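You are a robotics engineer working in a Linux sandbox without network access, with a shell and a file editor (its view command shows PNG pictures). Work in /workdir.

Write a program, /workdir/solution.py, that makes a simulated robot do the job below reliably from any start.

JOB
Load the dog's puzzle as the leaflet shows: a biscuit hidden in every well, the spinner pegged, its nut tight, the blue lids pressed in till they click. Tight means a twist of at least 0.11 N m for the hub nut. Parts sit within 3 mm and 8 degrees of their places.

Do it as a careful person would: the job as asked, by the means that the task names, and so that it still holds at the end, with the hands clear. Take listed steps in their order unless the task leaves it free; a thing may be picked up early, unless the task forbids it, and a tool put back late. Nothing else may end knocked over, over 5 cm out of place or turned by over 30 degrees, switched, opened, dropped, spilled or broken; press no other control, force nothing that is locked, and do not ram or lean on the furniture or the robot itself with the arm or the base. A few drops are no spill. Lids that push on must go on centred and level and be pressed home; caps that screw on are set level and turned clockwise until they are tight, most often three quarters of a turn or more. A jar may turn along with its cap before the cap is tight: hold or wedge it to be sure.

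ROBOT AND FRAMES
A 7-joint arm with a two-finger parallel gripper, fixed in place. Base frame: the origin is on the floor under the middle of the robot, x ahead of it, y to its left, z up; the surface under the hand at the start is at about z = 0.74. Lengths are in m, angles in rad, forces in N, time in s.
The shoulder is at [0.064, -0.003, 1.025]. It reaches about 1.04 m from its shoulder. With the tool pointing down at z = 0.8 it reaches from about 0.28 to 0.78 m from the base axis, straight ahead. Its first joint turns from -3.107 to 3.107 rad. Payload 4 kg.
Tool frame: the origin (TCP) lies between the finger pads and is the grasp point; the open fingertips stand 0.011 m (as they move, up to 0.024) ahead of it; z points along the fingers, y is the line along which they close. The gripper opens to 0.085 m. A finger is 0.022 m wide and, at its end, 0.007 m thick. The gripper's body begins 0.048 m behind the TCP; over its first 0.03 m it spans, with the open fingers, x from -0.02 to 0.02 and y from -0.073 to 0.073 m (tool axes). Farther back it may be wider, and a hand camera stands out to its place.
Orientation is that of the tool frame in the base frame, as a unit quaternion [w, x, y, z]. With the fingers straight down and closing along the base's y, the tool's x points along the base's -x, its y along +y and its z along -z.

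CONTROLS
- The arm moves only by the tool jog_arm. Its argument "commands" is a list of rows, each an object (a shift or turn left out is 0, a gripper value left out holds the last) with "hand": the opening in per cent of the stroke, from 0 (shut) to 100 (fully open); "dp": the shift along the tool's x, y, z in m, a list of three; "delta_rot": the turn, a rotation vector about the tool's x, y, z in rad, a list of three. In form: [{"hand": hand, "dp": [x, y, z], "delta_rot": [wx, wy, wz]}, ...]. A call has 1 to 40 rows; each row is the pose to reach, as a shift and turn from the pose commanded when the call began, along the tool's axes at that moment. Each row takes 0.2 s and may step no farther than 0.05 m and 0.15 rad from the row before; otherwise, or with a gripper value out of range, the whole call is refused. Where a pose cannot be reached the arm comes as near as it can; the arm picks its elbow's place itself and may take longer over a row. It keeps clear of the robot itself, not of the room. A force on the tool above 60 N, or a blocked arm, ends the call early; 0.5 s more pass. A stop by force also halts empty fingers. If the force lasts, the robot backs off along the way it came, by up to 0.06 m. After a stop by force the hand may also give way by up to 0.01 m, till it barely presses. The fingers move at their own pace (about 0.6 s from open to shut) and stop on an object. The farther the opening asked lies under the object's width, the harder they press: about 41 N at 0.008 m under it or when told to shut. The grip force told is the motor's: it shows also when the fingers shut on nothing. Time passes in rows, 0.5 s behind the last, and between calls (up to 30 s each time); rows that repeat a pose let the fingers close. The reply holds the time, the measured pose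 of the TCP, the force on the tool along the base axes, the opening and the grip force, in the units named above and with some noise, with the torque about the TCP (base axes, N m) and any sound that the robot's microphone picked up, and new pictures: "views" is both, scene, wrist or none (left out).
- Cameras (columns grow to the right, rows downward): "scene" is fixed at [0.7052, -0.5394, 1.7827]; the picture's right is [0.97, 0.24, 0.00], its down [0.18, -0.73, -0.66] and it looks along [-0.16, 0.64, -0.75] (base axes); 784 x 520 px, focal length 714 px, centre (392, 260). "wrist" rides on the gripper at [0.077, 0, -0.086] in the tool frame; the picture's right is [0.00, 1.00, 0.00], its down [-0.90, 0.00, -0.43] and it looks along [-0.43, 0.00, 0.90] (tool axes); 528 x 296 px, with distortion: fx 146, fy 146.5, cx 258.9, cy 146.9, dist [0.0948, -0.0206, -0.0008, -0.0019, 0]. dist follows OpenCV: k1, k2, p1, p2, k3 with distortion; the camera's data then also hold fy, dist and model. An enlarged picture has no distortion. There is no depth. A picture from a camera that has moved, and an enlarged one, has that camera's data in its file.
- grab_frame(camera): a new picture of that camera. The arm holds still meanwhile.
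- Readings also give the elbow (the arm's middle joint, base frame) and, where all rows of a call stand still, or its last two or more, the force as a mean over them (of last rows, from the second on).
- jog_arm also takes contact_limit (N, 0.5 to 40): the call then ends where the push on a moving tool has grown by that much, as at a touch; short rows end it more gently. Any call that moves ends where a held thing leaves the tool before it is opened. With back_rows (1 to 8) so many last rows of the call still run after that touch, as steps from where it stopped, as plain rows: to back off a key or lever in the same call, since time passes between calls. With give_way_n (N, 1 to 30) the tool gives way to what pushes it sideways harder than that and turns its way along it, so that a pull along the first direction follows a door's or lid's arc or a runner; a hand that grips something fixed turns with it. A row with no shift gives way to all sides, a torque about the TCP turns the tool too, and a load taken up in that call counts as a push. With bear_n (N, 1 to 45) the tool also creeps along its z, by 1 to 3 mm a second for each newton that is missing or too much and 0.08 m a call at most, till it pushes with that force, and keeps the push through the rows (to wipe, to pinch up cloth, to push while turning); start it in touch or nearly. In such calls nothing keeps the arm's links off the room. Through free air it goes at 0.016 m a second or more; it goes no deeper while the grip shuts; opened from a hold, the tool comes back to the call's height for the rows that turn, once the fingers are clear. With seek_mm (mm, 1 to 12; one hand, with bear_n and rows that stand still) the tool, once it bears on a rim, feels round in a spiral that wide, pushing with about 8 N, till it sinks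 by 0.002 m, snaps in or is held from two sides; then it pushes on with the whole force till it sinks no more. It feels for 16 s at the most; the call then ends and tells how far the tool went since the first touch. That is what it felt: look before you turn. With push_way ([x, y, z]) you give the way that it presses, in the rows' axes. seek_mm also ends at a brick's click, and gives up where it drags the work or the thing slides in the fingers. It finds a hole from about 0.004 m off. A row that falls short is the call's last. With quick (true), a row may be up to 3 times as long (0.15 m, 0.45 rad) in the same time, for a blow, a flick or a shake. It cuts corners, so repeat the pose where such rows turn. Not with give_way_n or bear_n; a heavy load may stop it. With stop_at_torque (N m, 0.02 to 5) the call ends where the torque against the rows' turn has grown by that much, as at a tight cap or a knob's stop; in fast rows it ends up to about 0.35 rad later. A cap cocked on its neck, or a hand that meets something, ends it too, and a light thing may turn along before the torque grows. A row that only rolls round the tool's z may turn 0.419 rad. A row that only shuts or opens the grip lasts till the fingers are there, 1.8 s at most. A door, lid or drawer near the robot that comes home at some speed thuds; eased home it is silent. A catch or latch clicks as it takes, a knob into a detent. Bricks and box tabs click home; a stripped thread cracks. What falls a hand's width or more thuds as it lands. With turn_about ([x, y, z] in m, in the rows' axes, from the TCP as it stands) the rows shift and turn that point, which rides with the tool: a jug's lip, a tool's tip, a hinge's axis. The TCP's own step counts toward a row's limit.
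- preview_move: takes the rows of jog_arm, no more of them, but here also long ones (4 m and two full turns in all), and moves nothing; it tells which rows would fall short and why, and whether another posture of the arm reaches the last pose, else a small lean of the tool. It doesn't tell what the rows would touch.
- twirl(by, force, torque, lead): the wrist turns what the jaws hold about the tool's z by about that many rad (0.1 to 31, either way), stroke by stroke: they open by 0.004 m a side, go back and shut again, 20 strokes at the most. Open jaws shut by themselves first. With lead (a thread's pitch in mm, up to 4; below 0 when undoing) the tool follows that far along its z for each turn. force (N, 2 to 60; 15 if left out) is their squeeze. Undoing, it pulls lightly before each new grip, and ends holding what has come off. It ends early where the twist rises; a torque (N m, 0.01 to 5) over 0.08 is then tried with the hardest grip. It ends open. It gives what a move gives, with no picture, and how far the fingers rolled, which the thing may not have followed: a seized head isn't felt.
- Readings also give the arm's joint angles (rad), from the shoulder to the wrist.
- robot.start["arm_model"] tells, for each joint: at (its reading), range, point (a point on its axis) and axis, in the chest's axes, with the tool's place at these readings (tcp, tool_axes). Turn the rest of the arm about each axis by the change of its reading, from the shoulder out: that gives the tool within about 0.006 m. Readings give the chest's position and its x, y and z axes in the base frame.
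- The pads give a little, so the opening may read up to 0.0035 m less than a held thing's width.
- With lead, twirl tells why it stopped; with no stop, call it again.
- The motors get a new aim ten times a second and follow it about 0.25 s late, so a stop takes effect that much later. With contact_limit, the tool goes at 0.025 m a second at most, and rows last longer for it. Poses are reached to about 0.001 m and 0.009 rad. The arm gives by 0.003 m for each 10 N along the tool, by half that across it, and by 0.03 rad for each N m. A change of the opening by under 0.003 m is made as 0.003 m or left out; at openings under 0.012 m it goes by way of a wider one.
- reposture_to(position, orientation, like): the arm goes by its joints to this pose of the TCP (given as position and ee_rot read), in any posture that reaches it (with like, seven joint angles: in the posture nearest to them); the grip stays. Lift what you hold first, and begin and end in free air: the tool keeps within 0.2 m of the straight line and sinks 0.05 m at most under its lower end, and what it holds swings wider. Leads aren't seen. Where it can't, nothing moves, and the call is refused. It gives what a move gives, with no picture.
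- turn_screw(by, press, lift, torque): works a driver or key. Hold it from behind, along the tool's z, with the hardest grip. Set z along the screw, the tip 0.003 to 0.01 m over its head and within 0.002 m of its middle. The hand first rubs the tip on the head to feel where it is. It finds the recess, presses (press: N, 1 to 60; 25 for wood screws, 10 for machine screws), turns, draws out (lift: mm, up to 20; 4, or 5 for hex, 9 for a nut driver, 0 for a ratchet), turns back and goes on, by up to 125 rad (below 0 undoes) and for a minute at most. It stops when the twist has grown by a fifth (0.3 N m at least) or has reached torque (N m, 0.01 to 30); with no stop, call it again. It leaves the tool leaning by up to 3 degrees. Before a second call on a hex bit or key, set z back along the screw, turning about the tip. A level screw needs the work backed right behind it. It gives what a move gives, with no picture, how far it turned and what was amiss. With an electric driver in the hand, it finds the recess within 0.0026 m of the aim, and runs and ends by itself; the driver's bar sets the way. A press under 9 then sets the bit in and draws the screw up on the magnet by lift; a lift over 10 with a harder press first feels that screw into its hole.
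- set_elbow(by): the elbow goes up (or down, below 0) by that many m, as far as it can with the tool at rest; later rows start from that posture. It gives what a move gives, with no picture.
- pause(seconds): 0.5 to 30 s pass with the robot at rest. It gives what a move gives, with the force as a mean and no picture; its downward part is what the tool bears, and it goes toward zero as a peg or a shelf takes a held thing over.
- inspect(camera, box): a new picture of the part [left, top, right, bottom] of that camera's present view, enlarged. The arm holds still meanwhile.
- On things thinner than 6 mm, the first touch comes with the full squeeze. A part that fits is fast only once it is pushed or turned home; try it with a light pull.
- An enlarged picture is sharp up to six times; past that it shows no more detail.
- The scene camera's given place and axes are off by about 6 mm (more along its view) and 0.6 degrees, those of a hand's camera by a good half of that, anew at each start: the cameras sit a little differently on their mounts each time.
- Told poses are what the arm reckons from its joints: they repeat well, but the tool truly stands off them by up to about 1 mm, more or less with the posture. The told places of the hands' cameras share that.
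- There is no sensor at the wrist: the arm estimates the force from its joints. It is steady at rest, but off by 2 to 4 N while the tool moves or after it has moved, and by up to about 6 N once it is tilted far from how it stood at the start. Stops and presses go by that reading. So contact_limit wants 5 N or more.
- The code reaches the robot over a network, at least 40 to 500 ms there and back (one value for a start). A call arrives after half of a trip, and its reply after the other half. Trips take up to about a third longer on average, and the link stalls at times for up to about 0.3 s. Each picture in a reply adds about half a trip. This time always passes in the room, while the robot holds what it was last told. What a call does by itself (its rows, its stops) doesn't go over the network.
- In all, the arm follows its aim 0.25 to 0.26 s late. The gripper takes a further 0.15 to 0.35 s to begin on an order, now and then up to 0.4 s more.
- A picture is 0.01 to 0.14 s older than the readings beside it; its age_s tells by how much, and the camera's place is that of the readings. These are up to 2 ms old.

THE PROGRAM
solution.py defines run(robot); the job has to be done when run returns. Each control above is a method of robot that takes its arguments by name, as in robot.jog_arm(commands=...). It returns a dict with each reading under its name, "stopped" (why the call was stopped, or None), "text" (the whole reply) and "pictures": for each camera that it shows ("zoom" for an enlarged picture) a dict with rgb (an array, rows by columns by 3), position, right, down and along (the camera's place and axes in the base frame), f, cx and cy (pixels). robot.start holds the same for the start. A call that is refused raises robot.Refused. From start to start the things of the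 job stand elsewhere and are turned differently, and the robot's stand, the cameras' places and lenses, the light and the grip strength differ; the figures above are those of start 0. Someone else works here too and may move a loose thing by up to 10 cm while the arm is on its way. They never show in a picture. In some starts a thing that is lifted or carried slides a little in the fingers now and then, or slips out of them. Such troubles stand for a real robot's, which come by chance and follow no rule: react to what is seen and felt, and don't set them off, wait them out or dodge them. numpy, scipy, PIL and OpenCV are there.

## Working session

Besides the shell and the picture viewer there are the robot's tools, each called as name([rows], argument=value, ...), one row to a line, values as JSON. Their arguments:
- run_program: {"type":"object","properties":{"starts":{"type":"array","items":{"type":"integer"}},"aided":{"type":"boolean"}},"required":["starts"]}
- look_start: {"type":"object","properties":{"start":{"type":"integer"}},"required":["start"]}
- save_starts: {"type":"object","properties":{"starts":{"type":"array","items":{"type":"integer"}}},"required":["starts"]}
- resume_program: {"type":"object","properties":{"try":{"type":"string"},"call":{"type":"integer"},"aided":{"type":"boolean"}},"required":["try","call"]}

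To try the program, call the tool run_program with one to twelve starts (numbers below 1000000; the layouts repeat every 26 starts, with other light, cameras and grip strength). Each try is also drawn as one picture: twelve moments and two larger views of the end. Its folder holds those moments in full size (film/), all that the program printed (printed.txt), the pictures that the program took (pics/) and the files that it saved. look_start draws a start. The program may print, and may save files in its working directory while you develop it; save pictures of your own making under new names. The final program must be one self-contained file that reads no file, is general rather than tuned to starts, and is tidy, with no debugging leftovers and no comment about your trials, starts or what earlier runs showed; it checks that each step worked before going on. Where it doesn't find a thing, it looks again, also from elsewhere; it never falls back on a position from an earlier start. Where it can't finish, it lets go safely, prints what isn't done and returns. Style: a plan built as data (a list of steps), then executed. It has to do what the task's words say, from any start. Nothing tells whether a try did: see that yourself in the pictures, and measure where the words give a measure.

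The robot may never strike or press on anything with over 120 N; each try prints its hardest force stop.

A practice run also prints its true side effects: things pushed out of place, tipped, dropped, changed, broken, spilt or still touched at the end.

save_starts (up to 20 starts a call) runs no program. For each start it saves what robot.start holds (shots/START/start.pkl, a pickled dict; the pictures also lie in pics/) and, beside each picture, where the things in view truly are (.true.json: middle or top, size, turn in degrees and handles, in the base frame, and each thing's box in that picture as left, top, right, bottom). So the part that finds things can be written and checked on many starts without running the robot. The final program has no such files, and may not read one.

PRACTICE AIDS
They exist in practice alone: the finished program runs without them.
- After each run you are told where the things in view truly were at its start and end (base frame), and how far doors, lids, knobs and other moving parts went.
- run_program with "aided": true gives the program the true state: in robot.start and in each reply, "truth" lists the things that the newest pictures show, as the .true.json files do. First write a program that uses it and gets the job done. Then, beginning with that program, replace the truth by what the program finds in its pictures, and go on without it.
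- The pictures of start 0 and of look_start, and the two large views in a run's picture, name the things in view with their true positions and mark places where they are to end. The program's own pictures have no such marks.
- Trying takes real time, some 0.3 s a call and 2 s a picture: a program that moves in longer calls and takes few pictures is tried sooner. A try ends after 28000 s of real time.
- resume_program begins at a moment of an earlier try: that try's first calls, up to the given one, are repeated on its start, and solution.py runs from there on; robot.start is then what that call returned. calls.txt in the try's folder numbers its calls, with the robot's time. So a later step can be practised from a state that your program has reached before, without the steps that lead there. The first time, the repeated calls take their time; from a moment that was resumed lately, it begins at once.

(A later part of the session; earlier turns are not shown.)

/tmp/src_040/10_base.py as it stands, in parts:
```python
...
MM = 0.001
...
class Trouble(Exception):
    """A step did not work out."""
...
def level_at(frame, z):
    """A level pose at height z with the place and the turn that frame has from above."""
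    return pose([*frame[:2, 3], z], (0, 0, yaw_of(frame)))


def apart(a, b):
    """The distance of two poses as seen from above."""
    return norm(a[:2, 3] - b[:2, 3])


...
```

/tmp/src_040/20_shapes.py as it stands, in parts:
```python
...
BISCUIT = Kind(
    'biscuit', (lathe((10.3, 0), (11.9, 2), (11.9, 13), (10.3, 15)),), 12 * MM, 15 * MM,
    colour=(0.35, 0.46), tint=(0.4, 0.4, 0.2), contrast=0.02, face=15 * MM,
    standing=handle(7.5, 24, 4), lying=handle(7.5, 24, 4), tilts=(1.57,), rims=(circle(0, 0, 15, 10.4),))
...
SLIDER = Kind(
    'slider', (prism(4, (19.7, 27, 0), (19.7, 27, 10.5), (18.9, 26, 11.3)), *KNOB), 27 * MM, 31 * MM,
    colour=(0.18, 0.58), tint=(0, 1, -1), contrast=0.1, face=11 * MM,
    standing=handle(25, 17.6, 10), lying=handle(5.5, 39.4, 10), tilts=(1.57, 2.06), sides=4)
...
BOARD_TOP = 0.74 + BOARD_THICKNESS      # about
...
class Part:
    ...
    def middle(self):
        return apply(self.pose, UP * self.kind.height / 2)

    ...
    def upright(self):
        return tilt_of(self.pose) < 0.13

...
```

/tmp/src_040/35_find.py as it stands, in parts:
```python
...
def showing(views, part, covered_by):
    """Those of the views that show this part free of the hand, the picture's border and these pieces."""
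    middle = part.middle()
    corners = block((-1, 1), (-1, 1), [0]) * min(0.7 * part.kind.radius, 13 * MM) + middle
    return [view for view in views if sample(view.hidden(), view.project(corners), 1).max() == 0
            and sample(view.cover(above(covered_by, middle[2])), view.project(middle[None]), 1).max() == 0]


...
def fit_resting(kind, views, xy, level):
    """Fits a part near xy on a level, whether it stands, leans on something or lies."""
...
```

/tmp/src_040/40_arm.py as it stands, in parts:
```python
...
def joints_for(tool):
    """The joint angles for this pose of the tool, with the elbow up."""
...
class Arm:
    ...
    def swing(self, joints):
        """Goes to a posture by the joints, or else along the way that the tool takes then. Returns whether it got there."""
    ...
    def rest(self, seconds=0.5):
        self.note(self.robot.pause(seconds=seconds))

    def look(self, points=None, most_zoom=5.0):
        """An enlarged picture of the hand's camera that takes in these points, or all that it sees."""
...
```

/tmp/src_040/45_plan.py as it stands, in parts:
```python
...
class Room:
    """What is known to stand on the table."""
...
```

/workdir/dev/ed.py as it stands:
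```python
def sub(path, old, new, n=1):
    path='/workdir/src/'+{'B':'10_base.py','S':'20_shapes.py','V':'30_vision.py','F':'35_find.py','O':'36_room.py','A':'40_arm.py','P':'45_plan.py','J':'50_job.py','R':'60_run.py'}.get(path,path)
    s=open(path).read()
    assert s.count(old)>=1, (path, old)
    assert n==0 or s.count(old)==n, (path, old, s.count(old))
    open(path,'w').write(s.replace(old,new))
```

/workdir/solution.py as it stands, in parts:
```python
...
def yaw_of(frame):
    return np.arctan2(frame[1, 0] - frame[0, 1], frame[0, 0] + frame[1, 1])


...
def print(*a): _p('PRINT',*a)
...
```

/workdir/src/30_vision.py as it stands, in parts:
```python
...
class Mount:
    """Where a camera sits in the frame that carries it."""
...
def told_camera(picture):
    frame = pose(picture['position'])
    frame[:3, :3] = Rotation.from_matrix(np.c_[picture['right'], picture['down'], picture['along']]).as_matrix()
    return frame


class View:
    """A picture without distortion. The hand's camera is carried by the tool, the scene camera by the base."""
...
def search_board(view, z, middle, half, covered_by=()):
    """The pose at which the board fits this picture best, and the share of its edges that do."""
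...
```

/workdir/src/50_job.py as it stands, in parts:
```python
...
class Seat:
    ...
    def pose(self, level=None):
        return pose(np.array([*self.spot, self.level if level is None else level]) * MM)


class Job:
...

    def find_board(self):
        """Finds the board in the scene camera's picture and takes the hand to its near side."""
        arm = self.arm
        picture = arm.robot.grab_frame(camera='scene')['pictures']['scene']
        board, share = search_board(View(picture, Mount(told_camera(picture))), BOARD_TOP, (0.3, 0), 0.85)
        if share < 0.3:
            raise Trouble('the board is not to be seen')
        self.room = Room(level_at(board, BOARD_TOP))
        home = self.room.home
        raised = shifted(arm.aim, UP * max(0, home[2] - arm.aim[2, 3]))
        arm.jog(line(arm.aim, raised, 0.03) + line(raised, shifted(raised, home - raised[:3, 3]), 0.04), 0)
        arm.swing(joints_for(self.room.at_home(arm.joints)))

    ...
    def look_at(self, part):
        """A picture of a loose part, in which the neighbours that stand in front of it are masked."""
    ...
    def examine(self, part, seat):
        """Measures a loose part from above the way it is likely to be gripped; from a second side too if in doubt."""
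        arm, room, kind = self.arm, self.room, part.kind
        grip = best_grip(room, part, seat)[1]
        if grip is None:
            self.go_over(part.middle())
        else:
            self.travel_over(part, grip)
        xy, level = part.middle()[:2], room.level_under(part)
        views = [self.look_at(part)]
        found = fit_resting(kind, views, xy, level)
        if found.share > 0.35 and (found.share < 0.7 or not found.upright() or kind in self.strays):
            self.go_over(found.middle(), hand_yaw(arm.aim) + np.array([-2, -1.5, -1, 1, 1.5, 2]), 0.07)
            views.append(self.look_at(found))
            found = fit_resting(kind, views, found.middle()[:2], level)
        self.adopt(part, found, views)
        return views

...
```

```bash
cd /workdir && sed -n 341,700p src/50_job*; cat src/60_run*; cat dev/build.py dev/trace.py dev/ed.py
```

```text
        self.rise()
        self.check_hold()

    def check_hold(self):
        if self.held and self.arm.gap < self.grip_gap - 2.5 * MM:
            part, self.held = self.held.moved(self.arm.tool), None
            self.lose(part, 'has slipped out of the fingers')

    def measure_held(self):
        """Measures the part in the fingers anew. Returns whether it sits there much as it did."""
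        arm, held = self.arm, self.held
        view = arm.look(held.moved(arm.tool).surroundings())
        still, slid = fit_held(held, view, 0.3 * MM, 0.003), find_slide(held, view)
        slide = inv(held.pose) @ slid.pose
        if slid.share > max(0.55, still.share + 0.06) and (norm(slide[:3, 3]) > 1.5 * MM or tilt_of(slide) > 0.04):
            self.held = slid
        elif still.share > 0.7:
            self.held = still
        return self.held is not slid

    def set_down(self):
        """Stands the held part on the table, to be gripped anew."""
        room = self.room
        self.measure_held()
        tool = best_rest(room, self.held)
        if tool is None:
            raise Trouble(f'there is no room to put the {self.held.kind.name} down')
        self.travel(shifted(tool, UP * TRAVEL))
        self.lower(shifted(tool, -1 * MM * UP), 7 * MM)
        self.check_hold()
        part = self.held.moved(self.arm.tool)
        if tilt_of(part.pose) < 0.3:
            room.loose.append(resting(part.kind, part.middle(), part.bottom()))
        else:
            self.missing.append(part)
        self.let_go()

    def ease(self):
        """Takes the push off."""
        arm = self.arm
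        if arm.force[2] > TOUCH:
            arm.move(shifted(arm.aim, UP * GIVE * (arm.force[2] - 3)), 3 * MM)

    def release(self):
        arm, self.held = self.arm, None
        if self.grip_gap:
            self.ease()
            arm.open_to(max(arm.gap, self.grip_gap + PLAY))
            arm.aim, self.grip_gap = arm.tool, 0.0

    def let_go(self):
        self.release()
        self.rise()

    # Setting in

    def held_place(self):
        """Where the middle of the held part's underside is in the board's frame, in mm."""
        return (inv(self.room.board) @ self.arm.tool @ self.held.pose)[:3, 3] / MM

    def hover_over(self, seat):
        """Carries the held part over its seat, till board and part are as expected. Returns the pose that seats it."""
        room = self.room
        for _ in range(4):
            goal = room.board @ seat.pose(seat.let_go)
            cost, tool = best_seating(room, self.held, goal)
            if cost == np.inf:
                raise Trouble(f'the {seat.kind.name} can not be set in as it is held')
            self.travel(shifted(tool, room.rise(goal)))
            seated = inv(room.board) @ tool @ self.held.pose
            if self.measure_held() and self.follow_board():
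                return room.board @ shifted(seated, np.array([seat.run_in, 0, -seat.let_go]) * MM) @ inv(self.held.pose)
        raise Trouble(f'the {seat.kind.name} or the board keeps moving')

    def peck(self, seat, aside):
        """Brings the held part down on its seat's rim, steering by the readings. Returns the level that it gets to."""
        arm = self.arm
        for height in (2.6, 1.9, 1.3, 0.8):
            miss = self.room.board[:3, :3] @ (np.r_[seat.spot + aside, seat.entry + height] - self.held_place()) * MM
            arm.jog([shifted(arm.aim, miss if height > 2 else (*miss[:2], -0.6 * MM))])
        arm.jog(line(arm.aim, shifted(arm.aim, -4.5 * MM * UP), 1 * MM))
        self.check_hold()
        return self.held_place()[2]

    def feel_in(self, seat):
        """Pecks round the seat, farther and farther out, till the part dips clearly under the rim."""
        rim, levels = seat.entry - 1.2, {}
        for fresh in range(18):
            k = next((k for k, level in levels.items() if level < rim - DIP), fresh)
            levels[k] = self.peck(seat, seat.play * np.sqrt(k) * heading(2.4 * k)[:2] + (seat.run_in, 0))
            if levels[k] < rim - DIP:
                return True
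            rim = max(rim, levels[k])
            self.arm.jog([shifted(self.arm.aim, 6 * MM * UP)])
        return False

    def push_down(self, seat):
        """Bears lightly on the held part till it is down, with a wiggle wherever it sticks."""
        arm, level, sticks = self.arm, self.held_place()[2], 0
        while level > seat.let_go and sticks < 4:
            wiggle = [shifted(arm.aim, 1 * MM * heading(a)) for a in np.arange(9) * np.pi / 4] if sticks else []
            arm.bear(10, wiggle + [arm.aim] * 3)
            self.check_hold()
            level, before = self.held_place()[2], level
            sticks = sticks + 1 if level > before - 1 else 0

    def set_in(self, seat):
        """Lowers the held part into its seat. Returns whether it is in."""
        arm = self.arm
        tool = self.hover_over(seat)
        if seat.kind is BISCUIT:
            self.lower(shifted(tool, UP * (seat.let_go - 2) * MM), 6 * MM)
        elif arm.move(shifted(tool, UP * (seat.entry + 4) * MM), 3 * MM, contact_limit=2 * TOUCH) and self.feel_in(seat):
            self.push_down(seat)
        else:
            self.check_hold()
            return False
        self.check_hold()
        return self.held_place()[2] <= seat.let_go

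    def slide_home(self, seat):
        """Slides the held part along the track to its place, steering by the readings."""
        self.ease()
        for _ in range(4):
            wanting = seat.spot[0] - self.held_place()[0]
            if abs(wanting) > 0.8:
                self.arm.move(shifted(self.arm.aim, self.room.board[:3, 0] * np.clip(wanting, -4, 4) * MM), 2 * MM)

    def bring(self, seat):
        """Fetches a part and sets it into the seat; it is gripped anew on the way where that has to be."""
        room = self.room
        for _ in range(4):
            goal = room.board @ seat.pose(seat.let_go)
            if self.held is None:
                self.pick(self.choose(seat.kind, goal), goal)
            if best_seating(room, self.held, goal)[0] < np.inf:
                break
            self.set_down()
        else:
            raise Trouble(f'no grip brings the {seat.kind.name} to its seat')
        for _ in range(2):
            if self.set_in(seat):
                room.seated[seat] = Part(seat.kind, seat.pose())
                return
            self.rise()
        raise Trouble(f'the {seat.kind.name} does not go in')

    # Checking

    def see_seated(self, seat, overhead=False):
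        """The part in this seat as it looks from here, or else from above, in the board's frame."""
        room, kind = self.room, seat.kind
        if overhead or kind is SPINNER:
            self.go_over((room.board @ seat.pose())[:3, 3])
            if not self.follow_board():
                self.go_over((room.board @ seat.pose())[:3, 3])
        home = Part(kind, room.board @ seat.pose())
        views = [self.arm.look(home.surroundings(0.02))]
        floor = room.board[2, 3] + (9.5 if kind is PEG else -0.5) * MM
        matcher = top_matcher if kind is BISCUIT else partial(part_matcher, floor=floor)
        levels = (seat.level, seat.let_go - 1) if kind in (NUT, LID) else (seat.level,)
        found = clearest(refit(turned, views, slack * MM, 2 * MM, 0.02, matcher) for level in levels for slack in (1.5, 4)
                         for turned in turns_of(Part(kind, room.board @ seat.pose(level)), views))
        part = found.moved(inv(room.board))
        if (found.share > (0.72 if kind is BISCUIT else 0.55) and apart(part.pose, seat.pose()) < 2.8 * MM and part.upright()
                and seat.level - 3.5 < part.pose[2, 3] / MM < max(levels) + (6 if kind is SLIDER else 3.5)
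                and has_colour(found, views, min(floor, apply(found.pose, kind.height * UP)[2]))
                and fills_seat(found, views[0], room.board)):
            room.seated[seat] = part
            room.loose = [other for other in room.loose if not other.is_at(found)]
            return part
        room.seated.pop(seat, None)
        return None if overhead or kind is SPINNER else self.see_seated(seat, True)

    def confirm(self, seat, overhead=False):
        if self.see_seated(seat, overhead) is None:
            self.lose(Part(seat.kind, self.room.board @ seat.pose(0)), 'is not in its seat')

    def lay_flat(self, seat):
        """If the well under the camera holds a biscuit, that is not lying flat: it gets a push."""
        arm, room = self.arm, self.room
        home = Part(BISCUIT, room.board @ seat.pose())
        views = [arm.look(home.surroundings(0.02))]
        if fills_seat(home, views[0], room.board):
            biscuit = clearest(refit(resting(BISCUIT, home.middle(), home.bottom(), np.pi / 2, way), views, 2 * MM, 1 * MM, 0.02)
                               for way in YAWS[:18:2])
            tool, way = best_push(room, biscuit, seat.spot not in SPINNER_WELLS)
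            self.travel(shifted(tool, room.rise(biscuit.pose)), 0)
            self.lower(tool, 8 * MM)
            under = shifted(arm.aim, way / 5 - 2 * MM * UP)
            arm.jog(line(arm.aim, under, 1 * MM) + line(under, shifted(under, 0.8 * way), 1.5 * MM), contact_limit=2 * TOUCH)
            raise Trouble('a biscuit stood on edge in the well')

    def found_in(self, seat):
        """Whether a part sits in the seat already: one that was put there, or one that has fallen in."""
        if self.held or not (seat in self.room.seated or seat.kind in self.strays):
            return False
        if not self.see_seated(seat, True) and seat.kind is BISCUIT:
            self.lay_flat(seat)
        return seat in self.room.seated

    # The steps

    def place(self, seat):
        if not self.found_in(seat):
            self.bring(seat)
            if seat.run_in:
                self.slide_home(seat)
            self.let_go()
            self.confirm(seat)

    def regrip(self, seat, grip=None):
        """Grips a part that sits in its seat."""
        room = self.room
        part = room.seated[seat].moved(room.board)
        grip = best_grip(room, part, leans=LEANS[abs(LEANS) < part.kind.most_lean])[1] if grip is None else grip
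        if grip is None:
            raise Trouble(f'the {part.kind.name} is out of reach')
        self.travel_over(part, grip)
        before = room.board
        if not self.follow_board():
            raise Trouble('the board has moved')
        if not self.close_on(part, room.board @ inv(before) @ grip):
            raise Trouble(f'the {part.kind.name} did not get between the fingers')

    def line_up(self, seat):
        """Turns the spinner on its stud till its small hole lies over the board's."""
        arm, room = self.arm, self.room
        for _ in range(5):
            self.confirm(seat)
            turn = -yaw_of(room.seated[seat].pose)
            if abs(turn) < 0.025:
                return
            hub = room.board @ seat.pose()
            turns = [hub @ spin(share * turn) @ inv(hub) for share in np.linspace(0, 1, int(abs(turn) / 0.1) + 3)]
            grips = [grip_at(Part(SPINNER, hub), yaw, lean) for yaw in YAWS for lean in (0, 0.15)]
            costs = sum(room.costs([by @ grip for grip in grips], SPINNER.standing.width + PLAY, room.rise(hub), Part(SPINNER, hub))
                        for by in turns)
            if costs.min() == np.inf:
                raise Trouble('the spinner is out of reach')
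            self.regrip(seat, grips[costs.argmin()])
            hub = room.board @ seat.pose()
            arm.jog([hub @ spin(share * turn) @ inv(hub) @ arm.aim for share in np.r_[np.linspace(0, 1, len(turns)), 1, 1]])
            self.let_go()
        raise Trouble('the spinner does not line up')

    def hold_in(self, seat):
        """Sets a part into its seat and keeps hold of it, or grips the one that sits there. Returns its level."""
        if self.found_in(seat):
            self.regrip(seat)
            return self.room.seated[seat].pose[2, 3] / MM
        self.bring(seat)
        self.held = None
        return seat.let_go

    def catch_thread(self, seat):
        """Turns the nut in the fingers while it bears on the stud, so that it stays on when they open."""
        arm, stud = self.arm, self.room.board @ seat.pose()
        arm.bear(8, [arm.aim] * 5)
        rolls = np.linspace(0, np.clip(arm.joints[6] - JOINT_LOWS[6], 0, 2), 16)
        arm.bear(8, [stud @ spin(-roll) @ inv(stud) @ arm.aim for roll in np.r_[rolls, rolls[-1], rolls[-1]]])

    def screw_on(self, seat):
        arm, room = self.arm, self.room
        if self.hold_in(seat) > seat.level + 4:
            self.catch_thread(seat)
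        self.release()
        spot = (room.board @ seat.pose(seat.level + 8))[:3, 3] + UP * fingertip(NUT.standing.width)
        for _ in range(6):
            arm.move(tool_pose(spot, hand_yaw(arm.aim)), 2 * MM)
            arm.twirl(by=12, force=20, torque=NUT_TORQUE, lead=1.0)
            if arm.stopped:
                break
        tight = 'torque asked for' in arm.text
        self.rise()
        self.confirm(seat)
        if not tight or room.seated[seat].pose[2, 3] / MM > seat.level + 4:
            raise Trouble('the nut is not down tight')

    def press_in(self, seat):
        arm = self.arm
        before = self.clicks_before.setdefault(seat, arm.clicks)
        if arm.clicks == before:
            self.hold_in(seat)
        for force in (15, 25, 35, 45, 45):
            if arm.clicks == before:
                arm.bear(force)
        if arm.clicks == before:
            arm.move(shifted(arm.aim, -UP * GIVE * (53 - arm.force[2])), 1 * MM)
        self.let_go()
        if arm.clicks == before:
            self.confirm(seat)
            raise Trouble('the lid does not click')
        self.room.seated[seat] = Part(LID, seat.pose())

    def recover(self):
        """After a mishap: frees the hand and takes it up."""
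        if self.held:
            self.check_hold()
            self.rise()
            self.set_down()
        elif self.room:
            self.let_go()

    def stand_back(self):
        self.travel(self.room.at_home(self.arm.joints))

    def give_up(self):
        """Lays down what is still in the fingers, right where the hand is, and draws back."""
        if self.held:
            self.lower(shifted(self.arm.aim, UP * (self.room.table - self.held.moved(self.arm.tool).bottom())), 6 * MM)
            self.let_go()
        if self.room:
            self.stand_back()


# ----------------------------------------------------------------------------------------------------------- plan

ATTEMPTS = 16
MISHAPS = (Trouble, ValueError, IndexError, cv2.error)      # the others come of a fit to a picture that shows nothing of use


@dataclass(frozen=True)
class Step:
    what: str
    action: object
    arguments: tuple = ()
    rests_on: object = None     # an earlier step that is made sure of before this one is tried again


def make_plan():
    """The leaflet's steps, in its order."""
    def biscuits(wells, level, where):
        return [Step(f'put a biscuit into {where} well {number}', Job.place, (Seat(BISCUIT, well, level, 0, 1),))
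                for number, well in enumerate(wells, 1)]

    spinner = Seat(SPINNER, STUD, 0, 25.5, 2, play=0.28)
    peg = Seat(PEG, PEG_HOLE, -16.3, 9.5, -14.5)
    nut = Seat(NUT, STUD, 25.5, 35, 33.8)
    sliders = [Seat(SLIDER, well, -8, 0, -6, run_in=run_in) for well, run_in in zip(TRACK_WELLS, (4, -4))]
    lids = [Seat(LID, well, -8, 0, -2.5) for well in LID_WELLS]
    spinner_on = Step('put the spinner on its stud', Job.place, (spinner,))
    lined_up = Step('line the spinner up', Job.line_up, (spinner,), spinner_on)
    pegged = Step('peg the spinner', Job.place, (peg,), lined_up)
    covered = [Step(f'cover track well {number} with a slider', Job.place, (seat,)) for number, seat in enumerate(sliders, 1)]
    return [
        Step('find the board', Job.find_board),
        Step('measure the board and what stands round it', Job.measure_room),
        Step('look the table over', Job.survey),
        *biscuits(SPINNER_WELLS, -16, 'spinner'),
        spinner_on,
        lined_up,
        pegged,
        Step('screw the nut on tight', Job.screw_on, (nut,)),
        *biscuits(TRACK_WELLS, -24, 'track'),
        *covered,
        *biscuits(LID_WELLS, -24, 'lid'),
        *[Step(f'press blue lid {number} in', Job.press_in, (seat,)) for number, seat in enumerate(lids, 1)],
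        *[Step(f'check again: {step.what}', Job.confirm, (*step.arguments, True), step) for step in (pegged, *covered)],
        Step('take the hand away', Job.stand_back),
    ]


def carry_out(job, step, mishaps):
    """Tries a step till it has worked; returns whether it has."""
    for _ in range(ATTEMPTS):
        try:
            step.action(job, *step.arguments)
            return True
        except mishaps as mishap:
            print(f'{step.what}: {mishap}')
        with suppress(*mishaps):
            job.recover()
        if step.rests_on and not carry_out(job, step.rests_on, mishaps):
            break
    return False


def run(robot):
    job, plan, mishaps = Job(robot), make_plan(), (*MISHAPS, robot.Refused)
    while plan and carry_out(job, plan[0], mishaps):
        plan.pop(0)
    if plan:
        with suppress(*mishaps):
            job.give_up()
    print('Not done: ' + '; '.join(step.what for step in plan) if plan else 'The puzzle is loaded.')
import sys,glob
def build(parts,extra=()):
    s=''.join(open(p).read() for p in parts)
    for e in extra: s=s.rstrip('\n')+'\n\n\n'+open(e).read()
    open('/workdir/solution.py','w').write(s.rstrip('\n')+'\n')
if __name__=='__main__':
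    build(sorted(glob.glob('/workdir/src/*.py')),sys.argv[1:])
import pickle as _pk, time as _t, sys as _sys, traceback as _tb
np.set_printoptions(precision=3,suppress=True,linewidth=200)
_LOG=[]; _J=[None]; _D=[0]; _T=[0.0]; _OUT=[]
def _p(*a): _OUT.append('  '*_D[0]+' '.join(str(x) for x in a))
def _mm(f): return f'{(f[:3,3]*1000).round(1)} {np.degrees(turn_of(f)).round(1)}'
def _show(x):
    if isinstance(x,Part): return f'<{x.kind.name} {_mm(x.pose)} {x.share:.2f}>'
    if isinstance(x,Seat): return f'{x.kind.name}@{x.spot}'
    if isinstance(x,Kind): return x.name
    if isinstance(x,np.ndarray) and x.shape==(4,4): return _mm(x)
    if isinstance(x,list): return f'[{len(x)}]'
    if callable(x): return ''
    if isinstance(x,float): return f'{x:.4f}'
    return str(x)
def _wrap(name,quiet_in=False):
    f=getattr(Job,name)
    def g(self,*a,**k):
        _J[0]=self; old=list(self.room.loose) if self.room else []
        if not quiet_in: _p(f'{name}',*[_show(x) for x in a],f't={_T[0]:.0f} call={_N[0]}')
        _D[0]+=1; n0=_N[0]
        try: r=f(self,*a,**k)
        finally: _D[0]-=1
        if name=='adopt': _p('adopt',_show(a[1]),_true(a[1]))
        elif name=='fit_board': _p('fit_board',None if r is None else _mm(inv(a[0])@r))
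        elif name in('search_table','search_board_top'):
            for q in self.room.loose:
                if q not in old: _p('   ',_show(q),_true(q) if self.surveys>0 else '')
        elif name=='measure_room':
            _p('    slabs',[(_mm(s.foot),round(s.half_length,2),round(np.degrees(s.slope))) for s in self.room.slabs],'jars',np.array(self.room.jars))
        elif name=='fit_camera': _p('board',_mm(self.room.board),'mount',_mm(inv(CAMERA_MOUNT)@self.arm.mount.frame))
        elif name=='pick' and self.held: _p('held',_mm(self.held.pose@pose(turn=(np.pi,0,0))),'gap',self.arm.gap,'lean',round(np.pi-tilt_of(self.arm.tool),2))
        elif name=='peck': _p('peck',a[1].round(2),_rel(),'F',self.arm.force)
        elif name=='measure_held': _p('measure_held ->',r,_mm(self.held.pose@pose(turn=(np.pi,0,0))),round(self.held.share,2),_true(self.held.moved(self.arm.tool)))
        elif name=='see_seated': _p('see_seated ->',_show(r),_true(r.moved(self.room.board)) if r else '')
        elif name=='lower': _p('lower',r,'off',_mm(inv(a[0])@self.arm.tool),'part',_rel())
        elif r is not None and name!='hover_over': _p(name,'->',_show(r))
        return r
    setattr(Job,name,g)
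def _rel():
    j=_J[0]
    return _mm(inv(j.room.board)@j.arm.tool@j.held.pose) if j and j.held else ''
_TR=[None]
_NM={'dog biscuit':'biscuit','spinner lid':'spinner','lock peg':'peg','square slider':'slider','hub nut':'nut','pop lid':'blue lid'}
def _true(part):
    if not _TR[0]: return ''
    ts=_TR[0]['things'] if isinstance(_TR[0],dict) else _TR[0]
    c=[t for t in ts if _NM.get(t['name'])==part.kind.name and 'centre' in t]
    if not c: return 'true: none'
    t=min(c,key=lambda t:norm(np.array(t['centre'])-part.middle()))
    return f"true-est {((np.array(t['centre'])-part.middle())*1000).round(1)} tilt {t.get('tilt')}"
_QUIET=('search_table','peck','push_down','adopt','fit_board','lower','measure_held','see_seated','choose','feel_in','found_in')
_SKIP=('look_at','least_share','travel_over','doubts','ease','release','rule_out','hold_in','travel','rise','covers','look_at_board','check_hold','held_place','follow_board','bring','confirm','let_go','hover_over','balls','go_over','note_loose','lose','examine','settle','close_on','found_in','push_down')
for _n in [n for n,v in vars(Job).items() if callable(v) and not n.startswith('_') and n not in _SKIP]: _wrap(_n,_n in _QUIET)
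_N=[0]
class _Spy:
    def __init__(s,r): s.r=r; s.start=r.start; s.Refused=r.Refused
    def __getattr__(s,name):
        f=getattr(s.r,name)
        def g(**k):
            _N[0]+=1
            try: r=f(**k)
            except s.Refused as e: _p('REFUSED',name,e); raise
            _T[0]=r.get('time_s',_T[0])
            if r.get('truth'): _TR[0]=r['truth']
            extra=[l for l in r['text'].split('\n') if l and not l.startswith(('time_s','position','ee_rot','force','mean force','torque','finger_gap','gripper_force','joint','elbow','chest'))]
            if name not in ('inspect','grab_frame') and (extra or 'bear_n' in k):
                j=_J[0]
                if j: c=j.arm.clicks; j.arm.note(r); j.arm.clicks=c
                _p('!',_N[0],name,{a:b for a,b in k.items() if a not in('commands','position','orientation','like','push_way')},'F',r['force'],'gap',r['finger_gap'],_rel(),'[S]' if r.get('stopped') else '',' | '.join(extra).replace("the force on the tool changed by as much as was asked; the commanded pose now lies on the row's line, as far along as the tool got",'touch')[:400])
            return r
        return g
_look=Arm.look
def _look2(self,*a,**k):
    v=_look(self,*a,**k); fr=_sys._getframe(1); tag=fr.f_code.co_name
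    if tag=='look_at_board': tag=_sys._getframe(2).f_code.co_name; tag={'measure_room':'calibrate'}.get(tag,tag)
    if tag=='look_at': tag=_sys._getframe(2).f_code.co_name
    tag={'survey':'tile','measure_room':'wide'}.get(tag,tag)
    j=_J[0]; v.number=len(_LOG)
    _LOG.append(dict(tag=tag,jpg=cv2.imencode('.png',v.rgb)[1],f=v.focal,c=v.centre,carrier=v.carrier,gap=self.gap,board=j.room.board,call=_N[0],
        held=(j.held.kind.name,j.held.pose) if j.held else None,seated=[(p.kind.name,p.pose) for p in j.room.seated.values()],truth=_TR[0],loose=[(p.kind.name,p.pose) for p in j.room.loose]))
    _p(f'#{v.number} {tag}') if tag not in('tile','wide','calibrate','fit_board') else None
    return v
Arm.look=_look2
_fp=fit_pose
def fit_pose(*a,**k):
    r=_fp(*a,**k); c=_sys._getframe(1).f_code.co_name
    if c in('fit_board',): _p(f'#{len(_LOG)-1} shares',r[1])
    return r
_fs=find_slide
def find_slide(held,view):
    r=_fs(held,view); _p('slide',_mm(inv(held.pose)@r.pose),round(r.share,2)); return r
_ad=Job.adopt
def _ad2(self,part,found,views):
    try: return _ad(self,part,found,views)
    except Trouble: _p('rejected',_show(found),'colour',has_colour(found,views[-1:]),_true(found)); raise
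Job.adopt=_ad2
_fm=fit_mount
def fit_mount(*a):
    r=_fm(*a); _p('mount shares',r[1]); return r
_ls=Job.lose
def _ls2(self,part,why): _p('lose',_show(part),why); return _ls(self,part,why)
Job.lose=_ls2
_SNAP=[]; _PLAN=[None]
def _part(p): return (p.kind.name,p.pose.tolist(),float(p.share),(p.handle.waist,p.handle.width,p.handle.reach))
def _seat(s): return (s.kind.name,s.spot)
_co=carry_out
def _snap(job,step):
    r=job.room
    if r: _SNAP.append(dict(call=_N[0],what=step.what,near_edge=float(max(r.near_edge,-9)),board=r.board.tolist(),place=r.place.tolist(),home=r.home.tolist(),mount=job.arm.mount.frame.tolist(),
        slabs=[(s.foot.tolist(),float(s.half_length),float(s.slope)) for s in r.slabs],jars=np.array(r.jars).tolist(),loose=[_part(p) for p in r.loose],
        seated=[(_seat(s),_part(p)) for s,p in r.seated.items()],free=[(a.tolist(),b) for a,b in r.free],held=_part(job.held) if job.held else None,grip_gap=float(job.grip_gap),
        ruled_out=[_part(p) for p in job.room.ruled_out],missing=[_part(p) for p in job.missing],strays=[k.name for k in job.strays],
        clicks_before=[(_seat(s),n) for s,n in job.clicks_before.items()],surveys=job.surveys,clicks=int(job.arm.clicks),aim=job.arm.aim.tolist()))
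_mp=make_plan
def make_plan():
    plan=_mp()
    for step in plan:
        def act(job,*a,_f=step.action,_s=step):
            _snap(job,_s); return _f(job,*a)
        object.__setattr__(step,'action',act)
    return plan
_print=print
def print(*a): _p('PRINT',*a)
_run=run
def run(robot):
    t0=_t.time()
    try: _run(_Spy(robot))
    except Exception: _p('CRASH',_tb.format_exc())
    j=_J[0]
    if j is None: _print('\n'.join(_OUT)); return
    _pk.dump(_SNAP,open('snaps.pkl','wb')); _pk.dump(dict(log=_LOG,mount=j.arm.mount.frame,board=j.room.board if j.room else None),open('log.pkl','wb'))
    open('trace.txt','w').write('\n'.join(_OUT)+f'\nreal {_t.time()-t0:.0f}\n')
    _print('\n'.join(l.strip()[:150] for l in _OUT if 'PRINT' in l or 'CRASH' in l)[-200:])
def sub(path, old, new, n=1):
    path='/workdir/src/'+{'B':'10_base.py','S':'20_shapes.py','V':'30_vision.py','F':'35_find.py','O':'36_room.py','A':'40_arm.py','P':'45_plan.py','J':'50_job.py','R':'60_run.py'}.get(path,path)
    s=open(path).read()
    assert s.count(old)>=1, (path, old)
    assert n==0 or s.count(old)==n, (path, old, s.count(old))
    open(path,'w').write(s.replace(old,new))
```

```bash
cd /workdir && python - <<'EOF'
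exec(open('dev/ed.py').read())
sub('J', """        if (found.share > (0.72 if kind is BISCUIT else 0.55) and apart(part.pose, seat.pose()) < 2.8 * MM and part.upright()
                and seat.level - 3.5 < part.pose[2, 3] / MM < max(levels) + (6 if kind is SLIDER else 3.5)
""", """        if (found.share > {BISCUIT: 0.72, SLIDER: 0.42}.get(kind, 0.55)
                and apart(part.pose, seat.pose()) < 2.8 * MM and part.upright()
                and seat.level - 3.5 < part.pose[2, 3] / MM < max(levels) + (6 if kind is SLIDER else 3.5)
""")
sub('J', """            views.append(self.look_at(found))
            found = fit_resting(kind, views, found.middle()[:2], level)
""", """            views += showing([self.look_at(found)], found, [])
            found = fit_resting(kind, views, found.middle()[:2], level)
""")
sub('J', '''    def find_board(self):
        """Finds the board in the scene camera's picture and takes the hand to its near side."""
        arm = self.arm
        picture = arm.robot.grab_frame(camera='scene')['pictures']['scene']
        board, share = search_board(View(picture, Mount(told_camera(picture))), BOARD_TOP, (0.3, 0), 0.85)
        if share < 0.3:
            raise Trouble('the board is not to be seen')
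        self.room = Room(level_at(board, BOARD_TOP))
''', '''    def spot_board(self):
        """The board's pose from the scene camera's picture, or else from the hand's as the hand turns round."""
        arm = self.arm
        picture = arm.robot.grab_frame(camera='scene')['pictures']['scene']
        board, share = search_board(View(picture, Mount(told_camera(picture))), BOARD_TOP, (0.3, 0), 0.85)
        if share > 0.3:
            return board
        for roll in (2.4, 1.2, 0, -1.2, -2.4):
            arm.swing(np.r_[joints_for(arm.aim)[:6], roll])
            arm.rest()
            board, share = search_board(arm.look(), BOARD_TOP, (0.3, 0), 0.85)
            if share > 0.6:
                return board
        raise Trouble('the board is not to be seen')

    def find_board(self):
        """Finds the board and takes the hand to its near side."""
        arm = self.arm
        self.room = Room(level_at(self.spot_board(), BOARD_TOP))
''')
EOF
ls shots | head -40; ls shots/0; ls dev; cat dev/lib.py
```

```text
0
1
10
11
12
13
14
15
16
17
18
19
2
20
21
22
23
24
25
3
4
5
6
7
8
9
pics
start.pkl
ba.py
build.py
drops.py
e_drag.py
e_flat.py
e_stir.py
e_tip.py
ed.py
explib.py
fing.py
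geo.py
lib.py
mk_tipped.py
mkexp.py
mkres.py
montage.py
oldlog.py
parts.pkl
spin.pkl
t_a.py
t_board.py
t_bundle.py
t_cal.py
t_cal2.py
t_cal3.py
t_colour.py
t_const.py
t_cover.py
t_dims.py
t_exam.py
t_find.py
t_find2.py
t_find3.py
t_find4.py
t_flip.py
t_held.py
t_held2.py
t_jar.py
t_layout.py
t_map.py
t_model.py
t_parts.py
t_reach.py
t_spot.py
t_spot2.py
t_tipped.py
t_twirl.py
t_well.py
t_well2.py
t_well3.py
t_well4.py
t_well5.py
t_well6.py
tr.sh
trace.py
x_first.py
x_survey.py
import pickle,json,time,glob,sys,os
exec(''.join(open(p).read() for p in sorted(glob.glob('/workdir/src/*.py'))))
sys.path.insert(0,'/workdir/dev')
from montage import montage
np.set_printoptions(precision=4,suppress=True,linewidth=220)
SURVEYS={int(p.split('start')[-1]):p for p in sorted(glob.glob('/workdir/runs/009_*')+glob.glob('/workdir/runs/010_*'))}
def unpack(l,mount):
    return View(dict(rgb=cv2.imdecode(l['jpg'],1),f=l['f'],cx=l['c'][0],cy=l['c'][1]),mount,l['carrier'],[apply(l['carrier'],s) for s in hand_solids(l['gap'])])
def survey(i):
    d=pickle.load(open(SURVEYS[i]+'/log.pkl','rb')); m=Mount(d['mount'])
    V={}
    for l in d['log']: V.setdefault(l['tag'],[]).append(unpack(l,m))
    return d['board'],V
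def truth(i): return json.load(open(f'/workdir/shots/{i}/pics/000_scene.true.json'))['things']
def bgr(v): return np.ascontiguousarray(v.rgb[...,::-1])
NAMES={'dog biscuit':BISCUIT,'spinner lid':SPINNER,'lock peg':PEG,'square slider':SLIDER,'hub nut':NUT,'pop lid':LID}
def true_parts(i):
    out=[]
    for line_ in open(SURVEYS[i]+'/printed.txt'): pass
    return [(NAMES[t['name']],t) for t in truth(i) if t['name'] in NAMES]
def load(run):
    d=pickle.load(open(glob.glob(f'/workdir/runs/{run}*')[0]+'/log.pkl','rb')); m=Mount(d['mount'])
    for l in d['log']: l['view']=unpack(l,m)
    return d
def draw(v,frame,solids,rims=None,k=2,im=None):
    im=cv2.resize(bgr(v),None,fx=k,fy=k,interpolation=cv2.INTER_CUBIC) if im is None else im
    px=outline_samples(v,frame,solids)[1] if solids else np.zeros((0,2))
    if rims is not None and len(rims): px=np.vstack([px,rim_samples(v,frame,np.vstack(rims))[1]])
    for u in px.clip(-1e4,1e4): cv2.circle(im,tuple(int(round(x*16)) for x in (u+0.5)*k-0.5),14,(255,0,255),-1,cv2.LINE_AA,4)
    return im
def label(im,t):
    im=im.copy(); cv2.putText(im,str(t),(4,16),0,0.5,(0,0,0),3); cv2.putText(im,str(t),(4,16),0,0.5,(0,255,255),1); return im
KIND={k.name:k for k in KINDS}
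def show(d,idx,cols=3,scale=1.0,marks=True,k=1):
    ims=[]
    for i in idx:
        l=d['log'][i]; v=l['view']; im=cv2.resize(bgr(v),None,fx=k,fy=k,interpolation=cv2.INTER_CUBIC)
        if marks and l.get('held'):
            kk=KIND[l['held'][0]]; im=draw(v,v.carrier@l['held'][1],kk.solids,kk.rims,k,im)
        ims.append(label(im,f"{i} {l['tag']}"))
    montage(ims,cols,'/workdir/tmp/m.png',scale)
def crop(v,part,text='',size=400,k=4,margin=0.008,edges=True,matcher=None):
    kind=part.kind; frame=part.pose
    im=draw(v,frame,kind.solids,kind.rims,k)
    if edges:
        e=(matcher or part_matcher)(v,kind)(frame,1*MM); px=v.project(apply(frame,e.points))-e.misses(frame)[:,None]*e.across
        for u in px: cv2.circle(im,tuple(int(round(x*16)) for x in (u+0.5)*k-0.5),16,(0,255,0),-1,cv2.LINE_AA,4)
    c=(v.project(part.middle())*k); h=int(v.scale(part.middle())*(max(kind.radius,kind.height/2)+margin)*k)
    im=cv2.getRectSubPix(im,(2*h,2*h),(float(c[0]),float(c[1])))
    return label(cv2.resize(im,(size,size),interpolation=cv2.INTER_AREA),text)
```

```bash
cd /workdir && cat > dev/e_blind.py <<'EOF'
_sb=search_board; _cnt=[0]
def search_board(view,*a,**k):
    r=_sb(view,*a,**k); _cnt[0]+=1
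    if _cnt[0]==1:
        print('scene', (r[0][:3,3]*1000).round(), round(np.degrees(yaw_of(r[0]))), round(r[1],2)); return r[0],0.0
    print('hand', (r[0][:3,3]*1000).round(), round(np.degrees(yaw_of(r[0]))), round(r[1],2))
    return r
_mp0=make_plan
def make_plan(): return _mp0()[:1]
ATTEMPTS=1
EOF
python dev/build.py dev/e_blind.py && python -c "import ast;ast.parse(open('solution.py').read())"
```

```text
(no output)
```

run_program(starts=[0,3,7,12,16,21])

```text
start 0: the program ran to its end; ended at 10 s after 6 calls; force stops 0; side effects: none; picture: runs/041_start0/film.png
truly, at the start (base frame, m): dog puzzle board middle [0.543, 0.39, 0.774], turned 140.0 degrees; dog biscuit middle [0.174, 0.429, 0.747], turned 36.0 degrees; dog biscuit middle [0.412, 0.284, 0.747], turned 138.0 degrees; dog biscuit middle [0.378, 0.496, 0.751], turned -134.0 degrees; dog biscuit middle [0.234, 0.412, 0.747], turned 149.0 degrees; dog biscuit middle [0.251, 0.503, 0.753], turned 18.0 degrees; dog biscuit middle [0.379, 0.635, 0.753], turned 10.0 degrees; dog biscuit middle [0.42, 0.345, 0.747], turned -129.0 degrees; spinner lid middle [0.797, 0.258, 0.752], turned 150.0 degrees; lock peg middle [0.49, 0.253, 0.761], turned -168.0 degrees; square slider middle [0.354, 0.384, 0.755], turned -117.0 degrees; square slider middle [0.649, 0.148, 0.755], turned 168.0 degrees; hub nut middle [0.563, 0.134, 0.748], turned -145.0 degrees; pop lid middle [0.354, 0.252, 0.755], turned -84.0 degrees; pop lid middle [0.264, 0.36, 0.755], turned 42.0 degrees; pop lid middle [0.582, 0.002, 0.755], turned -130.0 degrees
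truly, at the end (base frame, m): dog puzzle board middle [0.543, 0.39, 0.774], turned 140.0 degrees; dog biscuit middle [0.174, 0.429, 0.747], turned 36.0 degrees; dog biscuit middle [0.412, 0.284, 0.747], turned 138.0 degrees; dog biscuit middle [0.378, 0.496, 0.751], turned -134.0 degrees; dog biscuit middle [0.234, 0.412, 0.747], turned 149.0 degrees; dog biscuit middle [0.251, 0.503, 0.753], turned 18.0 degrees; dog biscuit middle [0.379, 0.635, 0.753], turned 10.0 degrees; dog biscuit middle [0.42, 0.345, 0.747], turned -129.0 degrees; spinner lid middle [0.797, 0.258, 0.752], turned 150.0 degrees; lock peg middle [0.49, 0.253, 0.761], turned -168.0 degrees; square slider middle [0.354, 0.384, 0.755], turned -117.0 degrees; square slider middle [0.649, 0.148, 0.755], turned 168.0 degrees; hub nut middle [0.563, 0.134, 0.748], turned -145.0 degrees; pop lid middle [0.354, 0.252, 0.755], turned -84.0 degrees; pop lid middle [0.264, 0.36, 0.755], turned 42.0 degrees; pop lid middle [0.582, 0.002, 0.755], turned -130.0 degrees
scene [534. 388. 781.] 140 0.95
hand [540. 388. 774.] 140 0.96
The puzzle is loaded.

start 3: the program ran to its end; ended at 12 s after 6 calls; force stops 0; side effects: none; picture: runs/041_start3/film.png
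truly, at the start (base frame, m): dog puzzle board middle [0.628, 0.444, 0.774], turned -39.0 degrees; dog biscuit middle [0.554, 0.655, 0.747], turned -30.0 degrees; dog biscuit middle [0.382, 0.618, 0.753], turned -15.0 degrees; dog biscuit middle [0.321, 0.461, 0.753], turned 161.0 degrees; dog biscuit middle [0.43, 0.74, 0.747], turned 24.0 degrees; dog biscuit middle [0.532, 0.331, 0.747], turned -11.0 degrees; dog biscuit middle [0.213, 0.519, 0.747], turned 138.0 degrees; dog biscuit middle [0.339, 0.508, 0.753], turned -44.0 degrees; spinner lid middle [0.845, 0.313, 0.752], turned 156.0 degrees; lock peg middle [0.388, 0.363, 0.761], turned -170.0 degrees; square slider middle [0.642, 0.139, 0.755], turned -1.0 degrees; square slider middle [0.686, 0.085, 0.755], turned 40.0 degrees; hub nut middle [0.493, 0.218, 0.748], turned -140.0 degrees; pop lid middle [0.418, 0.412, 0.755], turned -16.0 degrees; pop lid middle [0.7, 0.186, 0.755], turned -71.0 degrees; pop lid middle [0.575, 0.181, 0.755], turned 22.0 degrees
truly, at the end (base frame, m): dog puzzle board middle [0.628, 0.444, 0.774], turned -39.0 degrees; dog biscuit middle [0.554, 0.655, 0.747], turned -30.0 degrees; dog biscuit middle [0.382, 0.618, 0.753], turned -15.0 degrees; dog biscuit middle [0.321, 0.461, 0.753], turned 161.0 degrees; dog biscuit middle [0.43, 0.74, 0.747], turned 24.0 degrees; dog biscuit middle [0.532, 0.331, 0.747], turned -11.0 degrees; dog biscuit middle [0.213, 0.519, 0.747], turned 138.0 degrees; dog biscuit middle [0.339, 0.508, 0.753], turned -44.0 degrees; spinner lid middle [0.845, 0.313, 0.752], turned 156.0 degrees; lock peg middle [0.388, 0.363, 0.761], turned -170.0 degrees; square slider middle [0.642, 0.139, 0.755], turned -1.0 degrees; square slider middle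 [0.686, 0.085, 0.755], turned 40.0 degrees; hub nut middle [0.493, 0.218, 0.748], turned -140.0 degrees; pop lid middle [0.418, 0.412, 0.755], turned -16.0 degrees; pop lid middle [0.7, 0.186, 0.755], turned -71.0 degrees; pop lid middle [0.575, 0.181, 0.755], turned 22.0 degrees
scene [630. 434. 775.] -40 0.97
hand [631. 443. 777.] -40 0.85
The puzzle is loaded.

start 7: the program ran to its end; ended at 25 s after 6 calls; force stops 0; side effects: none; picture: runs/041_start7/film.png
truly, at the start (base frame, m): dog puzzle board middle [0.657, 0.093, 0.774], turned -82.0 degrees; dog biscuit middle [0.423, 0.405, 0.747], turned -125.0 degrees; dog biscuit middle [0.426, 0.349, 0.747], turned 138.0 degrees; dog biscuit middle [0.612, 0.305, 0.753], turned 51.0 degrees; dog biscuit middle [0.735, 0.388, 0.747], turned -112.0 degrees; dog biscuit middle [0.743, 0.318, 0.747], turned -143.0 degrees; dog biscuit middle [0.543, 0.442, 0.747], turned -159.0 degrees; dog biscuit middle [0.438, 0.235, 0.747], turned 169.0 degrees; spinner lid middle [0.705, -0.216, 0.752], turned 1.0 degrees; lock peg middle [0.499, -0.094, 0.761], turned 95.0 degrees; square slider middle [0.481, 0.011, 0.755], turned -127.0 degrees; square slider middle [0.457, -0.147, 0.755], turned 161.0 degrees; hub nut middle [0.523, 0.136, 0.748], turned 14.0 degrees; pop lid middle [0.505, 0.23, 0.755], turned -177.0 degrees; pop lid middle [0.455, 0.128, 0.755], turned 153.0 degrees; pop lid middle [0.801, -0.103, 0.755], turned 110.0 degrees
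truly, at the end (base frame, m): dog puzzle board middle [0.657, 0.093, 0.774], turned -82.0 degrees; dog biscuit middle [0.423, 0.405, 0.747], turned -125.0 degrees; dog biscuit middle [0.426, 0.349, 0.747], turned 138.0 degrees; dog biscuit middle [0.612, 0.305, 0.753], turned 51.0 degrees; dog biscuit middle [0.735, 0.388, 0.747], turned -112.0 degrees; dog biscuit middle [0.743, 0.318, 0.747], turned -143.0 degrees; dog biscuit middle [0.543, 0.442, 0.747], turned -159.0 degrees; dog biscuit middle [0.438, 0.235, 0.747], turned 169.0 degrees; spinner lid middle [0.705, -0.216, 0.752], turned 1.0 degrees; lock peg middle [0.499, -0.094, 0.761], turned 95.0 degrees; square slider middle [0.481, 0.011, 0.755], turned -127.0 degrees; square slider middle [0.457, -0.147, 0.755], turned 161.0 degrees; hub nut middle [0.523, 0.136, 0.748], turned 14.0 degrees; pop lid middle [0.505, 0.23, 0.755], turned -177.0 degrees; pop lid middle [0.455, 0.128, 0.755], turned 153.0 degrees; pop lid middle [0.801, -0.103, 0.755], turned 110.0 degrees
scene [669. 102. 781.] -81 0.93
hand [656.  90. 773.] -82 0.93
The puzzle is loaded.

start 12: the program ran to its end; ended at 12 s after 6 calls; force stops 0; side effects: none; picture: runs/041_start12/film.png
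truly, at the start (base frame, m): dog puzzle board middle [0.552, 0.481, 0.774], turned -45.0 degrees; dog biscuit middle [0.341, 0.393, 0.747], turned 45.0 degrees; dog biscuit middle [0.312, 0.73, 0.747], turned 180.0 degrees; dog biscuit middle [0.37, 0.438, 0.747], turned -57.0 degrees; dog biscuit middle [0.401, 0.585, 0.751], turned -24.0 degrees; dog biscuit middle [0.157, 0.581, 0.747], turned -92.0 degrees; dog biscuit middle [0.301, 0.453, 0.747], turned -127.0 degrees; dog biscuit middle [0.388, 0.489, 0.747], turned -72.0 degrees; spinner lid middle [0.702, 0.235, 0.752], turned 74.0 degrees; lock peg middle [0.502, 0.255, 0.761], turned 104.0 degrees; square slider middle [0.661, 0.095, 0.755], turned 85.0 degrees; square slider middle [0.487, 0.352, 0.755], turned -22.0 degrees; hub nut middle [0.542, 0.295, 0.748], turned 83.0 degrees; pop lid middle [0.214, 0.507, 0.755], turned -91.0 degrees; pop lid middle [0.759, 0.435, 0.755], turned 39.0 degrees; pop lid middle [0.4, 0.363, 0.755], turned 66.0 degrees
truly, at the end (base frame, m): dog puzzle board middle [0.552, 0.481, 0.774], turned -45.0 degrees; dog biscuit middle [0.341, 0.393, 0.747], turned 45.0 degrees; dog biscuit middle [0.312, 0.73, 0.747], turned 180.0 degrees; dog biscuit middle [0.37, 0.438, 0.747], turned -57.0 degrees; dog biscuit middle [0.401, 0.585, 0.751], turned -24.0 degrees; dog biscuit middle [0.157, 0.581, 0.747], turned -92.0 degrees; dog biscuit middle [0.301, 0.453, 0.747], turned -127.0 degrees; dog biscuit middle [0.388, 0.489, 0.747], turned -72.0 degrees; spinner lid middle [0.702, 0.235, 0.752], turned 74.0 degrees; lock peg middle [0.502, 0.255, 0.761], turned 104.0 degrees; square slider middle [0.661, 0.095, 0.755], turned 85.0 degrees; square slider middle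 [0.487, 0.352, 0.755], turned -22.0 degrees; hub nut middle [0.542, 0.295, 0.748], turned 83.0 degrees; pop lid middle [0.214, 0.507, 0.755], turned -91.0 degrees; pop lid middle [0.759, 0.435, 0.755], turned 39.0 degrees; pop lid middle [0.4, 0.363, 0.755], turned 66.0 degrees
scene [560. 484. 783.] -45 0.91
hand [547. 482. 776.] -45 0.93
The puzzle is loaded.

start 16: the program ran to its end; ended at 42 s after 12 calls; force stops 0; side effects: none; picture: runs/041_start16/film.png
truly, at the start (base frame, m): dog puzzle board middle [0.534, 0.32, 0.774], turned 131.0 degrees; dog biscuit middle [0.491, 0.179, 0.747], turned 145.0 degrees; dog biscuit middle [0.34, 0.348, 0.747], turned -23.0 degrees; dog biscuit middle [0.429, 0.242, 0.747], turned -103.0 degrees; dog biscuit middle [0.22, 0.497, 0.747], turned -4.0 degrees; dog biscuit middle [0.183, 0.352, 0.747], turned -77.0 degrees; dog biscuit middle [0.142, 0.385, 0.747], turned -32.0 degrees; dog biscuit middle [0.373, 0.527, 0.753], turned 145.0 degrees; spinner lid middle [0.74, 0.146, 0.752], turned -22.0 degrees; lock peg middle [0.308, 0.289, 0.761], turned -39.0 degrees; square slider middle [0.656, 0.03, 0.755], turned 167.0 degrees; square slider middle [0.613, -0.079, 0.755], turned -71.0 degrees; hub nut middle [0.607, 0.106, 0.748], turned 33.0 degrees; pop lid middle [0.35, 0.244, 0.755], turned 45.0 degrees; pop lid middle [0.32, 0.188, 0.755], turned 73.0 degrees; pop lid middle [0.521, 0.102, 0.755], turned -87.0 degrees
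truly, at the end (base frame, m): dog puzzle board middle [0.534, 0.32, 0.774], turned 131.0 degrees; dog biscuit middle [0.491, 0.179, 0.747], turned 145.0 degrees; dog biscuit middle [0.34, 0.348, 0.747], turned -23.0 degrees; dog biscuit middle [0.429, 0.242, 0.747], turned -103.0 degrees; dog biscuit middle [0.22, 0.497, 0.747], turned -4.0 degrees; dog biscuit middle [0.183, 0.352, 0.747], turned -77.0 degrees; dog biscuit middle [0.142, 0.385, 0.747], turned -32.0 degrees; dog biscuit middle [0.373, 0.527, 0.753], turned 145.0 degrees; spinner lid middle [0.74, 0.146, 0.752], turned -22.0 degrees; lock peg middle [0.308, 0.289, 0.761], turned -39.0 degrees; square slider middle [0.656, 0.03, 0.755], turned 167.0 degrees; square slider middle [0.613, -0.079, 0.755], turned -71.0 degrees; hub nut middle [0.607, 0.106, 0.748], turned 33.0 degrees; pop lid middle [0.35, 0.244, 0.755], turned 45.0 degrees; pop lid middle [0.32, 0.188, 0.755], turned 73.0 degrees; pop lid middle [0.521, 0.102, 0.755], turned -87.0 degrees
scene [539. 315. 772.] 131 0.98
hand [986.  93. 776.] -175 0.19
hand [ 58.  33. 777.] -179 0.18
hand [535. 318. 772.] 132 0.88
The puzzle is loaded.

start 21: the program ran to its end; ended at 12 s after 6 calls; force stops 0; side effects: none; picture: runs/041_start21/film.png
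truly, at the start (base frame, m): dog puzzle board middle [0.634, -0.081, 0.774], turned -94.0 degrees; dog biscuit middle [0.811, 0.208, 0.747], turned -4.0 degrees; dog biscuit middle [0.5, 0.122, 0.753], turned -153.0 degrees; dog biscuit middle [0.462, 0.18, 0.753], turned 138.0 degrees; dog biscuit middle [0.398, -0.163, 0.747], turned -153.0 degrees; dog biscuit middle [0.507, -0.043, 0.747], turned -23.0 degrees; dog biscuit middle [0.483, 0.238, 0.747], turned -9.0 degrees; dog biscuit middle [0.652, 0.222, 0.753], turned 55.0 degrees; spinner lid middle [0.567, -0.333, 0.752], turned 71.0 degrees; lock peg middle [0.552, -0.454, 0.761], turned 46.0 degrees; square slider middle [0.457, -0.217, 0.755], turned 58.0 degrees; square slider middle [0.684, -0.397, 0.755], turned -58.0 degrees; hub nut middle [0.454, -0.385, 0.748], turned 77.0 degrees; pop lid middle [0.485, -0.123, 0.755], turned -174.0 degrees; pop lid middle [0.68, -0.308, 0.755], turned -107.0 degrees; pop lid middle [0.407, 0.085, 0.755], turned -28.0 degrees
truly, at the end (base frame, m): dog puzzle board middle [0.634, -0.081, 0.774], turned -94.0 degrees; dog biscuit middle [0.811, 0.208, 0.747], turned -4.0 degrees; dog biscuit middle [0.5, 0.122, 0.753], turned -153.0 degrees; dog biscuit middle [0.462, 0.18, 0.753], turned 138.0 degrees; dog biscuit middle [0.398, -0.163, 0.747], turned -153.0 degrees; dog biscuit middle [0.507, -0.043, 0.747], turned -23.0 degrees; dog biscuit middle [0.483, 0.238, 0.747], turned -9.0 degrees; dog biscuit middle [0.652, 0.222, 0.753], turned 55.0 degrees; spinner lid middle [0.567, -0.333, 0.752], turned 71.0 degrees; lock peg middle [0.552, -0.454, 0.761], turned 46.0 degrees; square slider middle [0.457, -0.217, 0.755], turned 58.0 degrees; square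 slider middle [0.684, -0.397, 0.755], turned -58.0 degrees; hub nut middle [0.454, -0.385, 0.748], turned 77.0 degrees; pop lid middle [0.485, -0.123, 0.755], turned -174.0 degrees; pop lid middle [0.68, -0.308, 0.755], turned -107.0 degrees; pop lid middle [0.407, 0.085, 0.755], turned -28.0 degrees
scene [631. -65. 775.] -93 0.91
hand [634. -82. 779.] -94 0.92
The puzzle is loaded.
```

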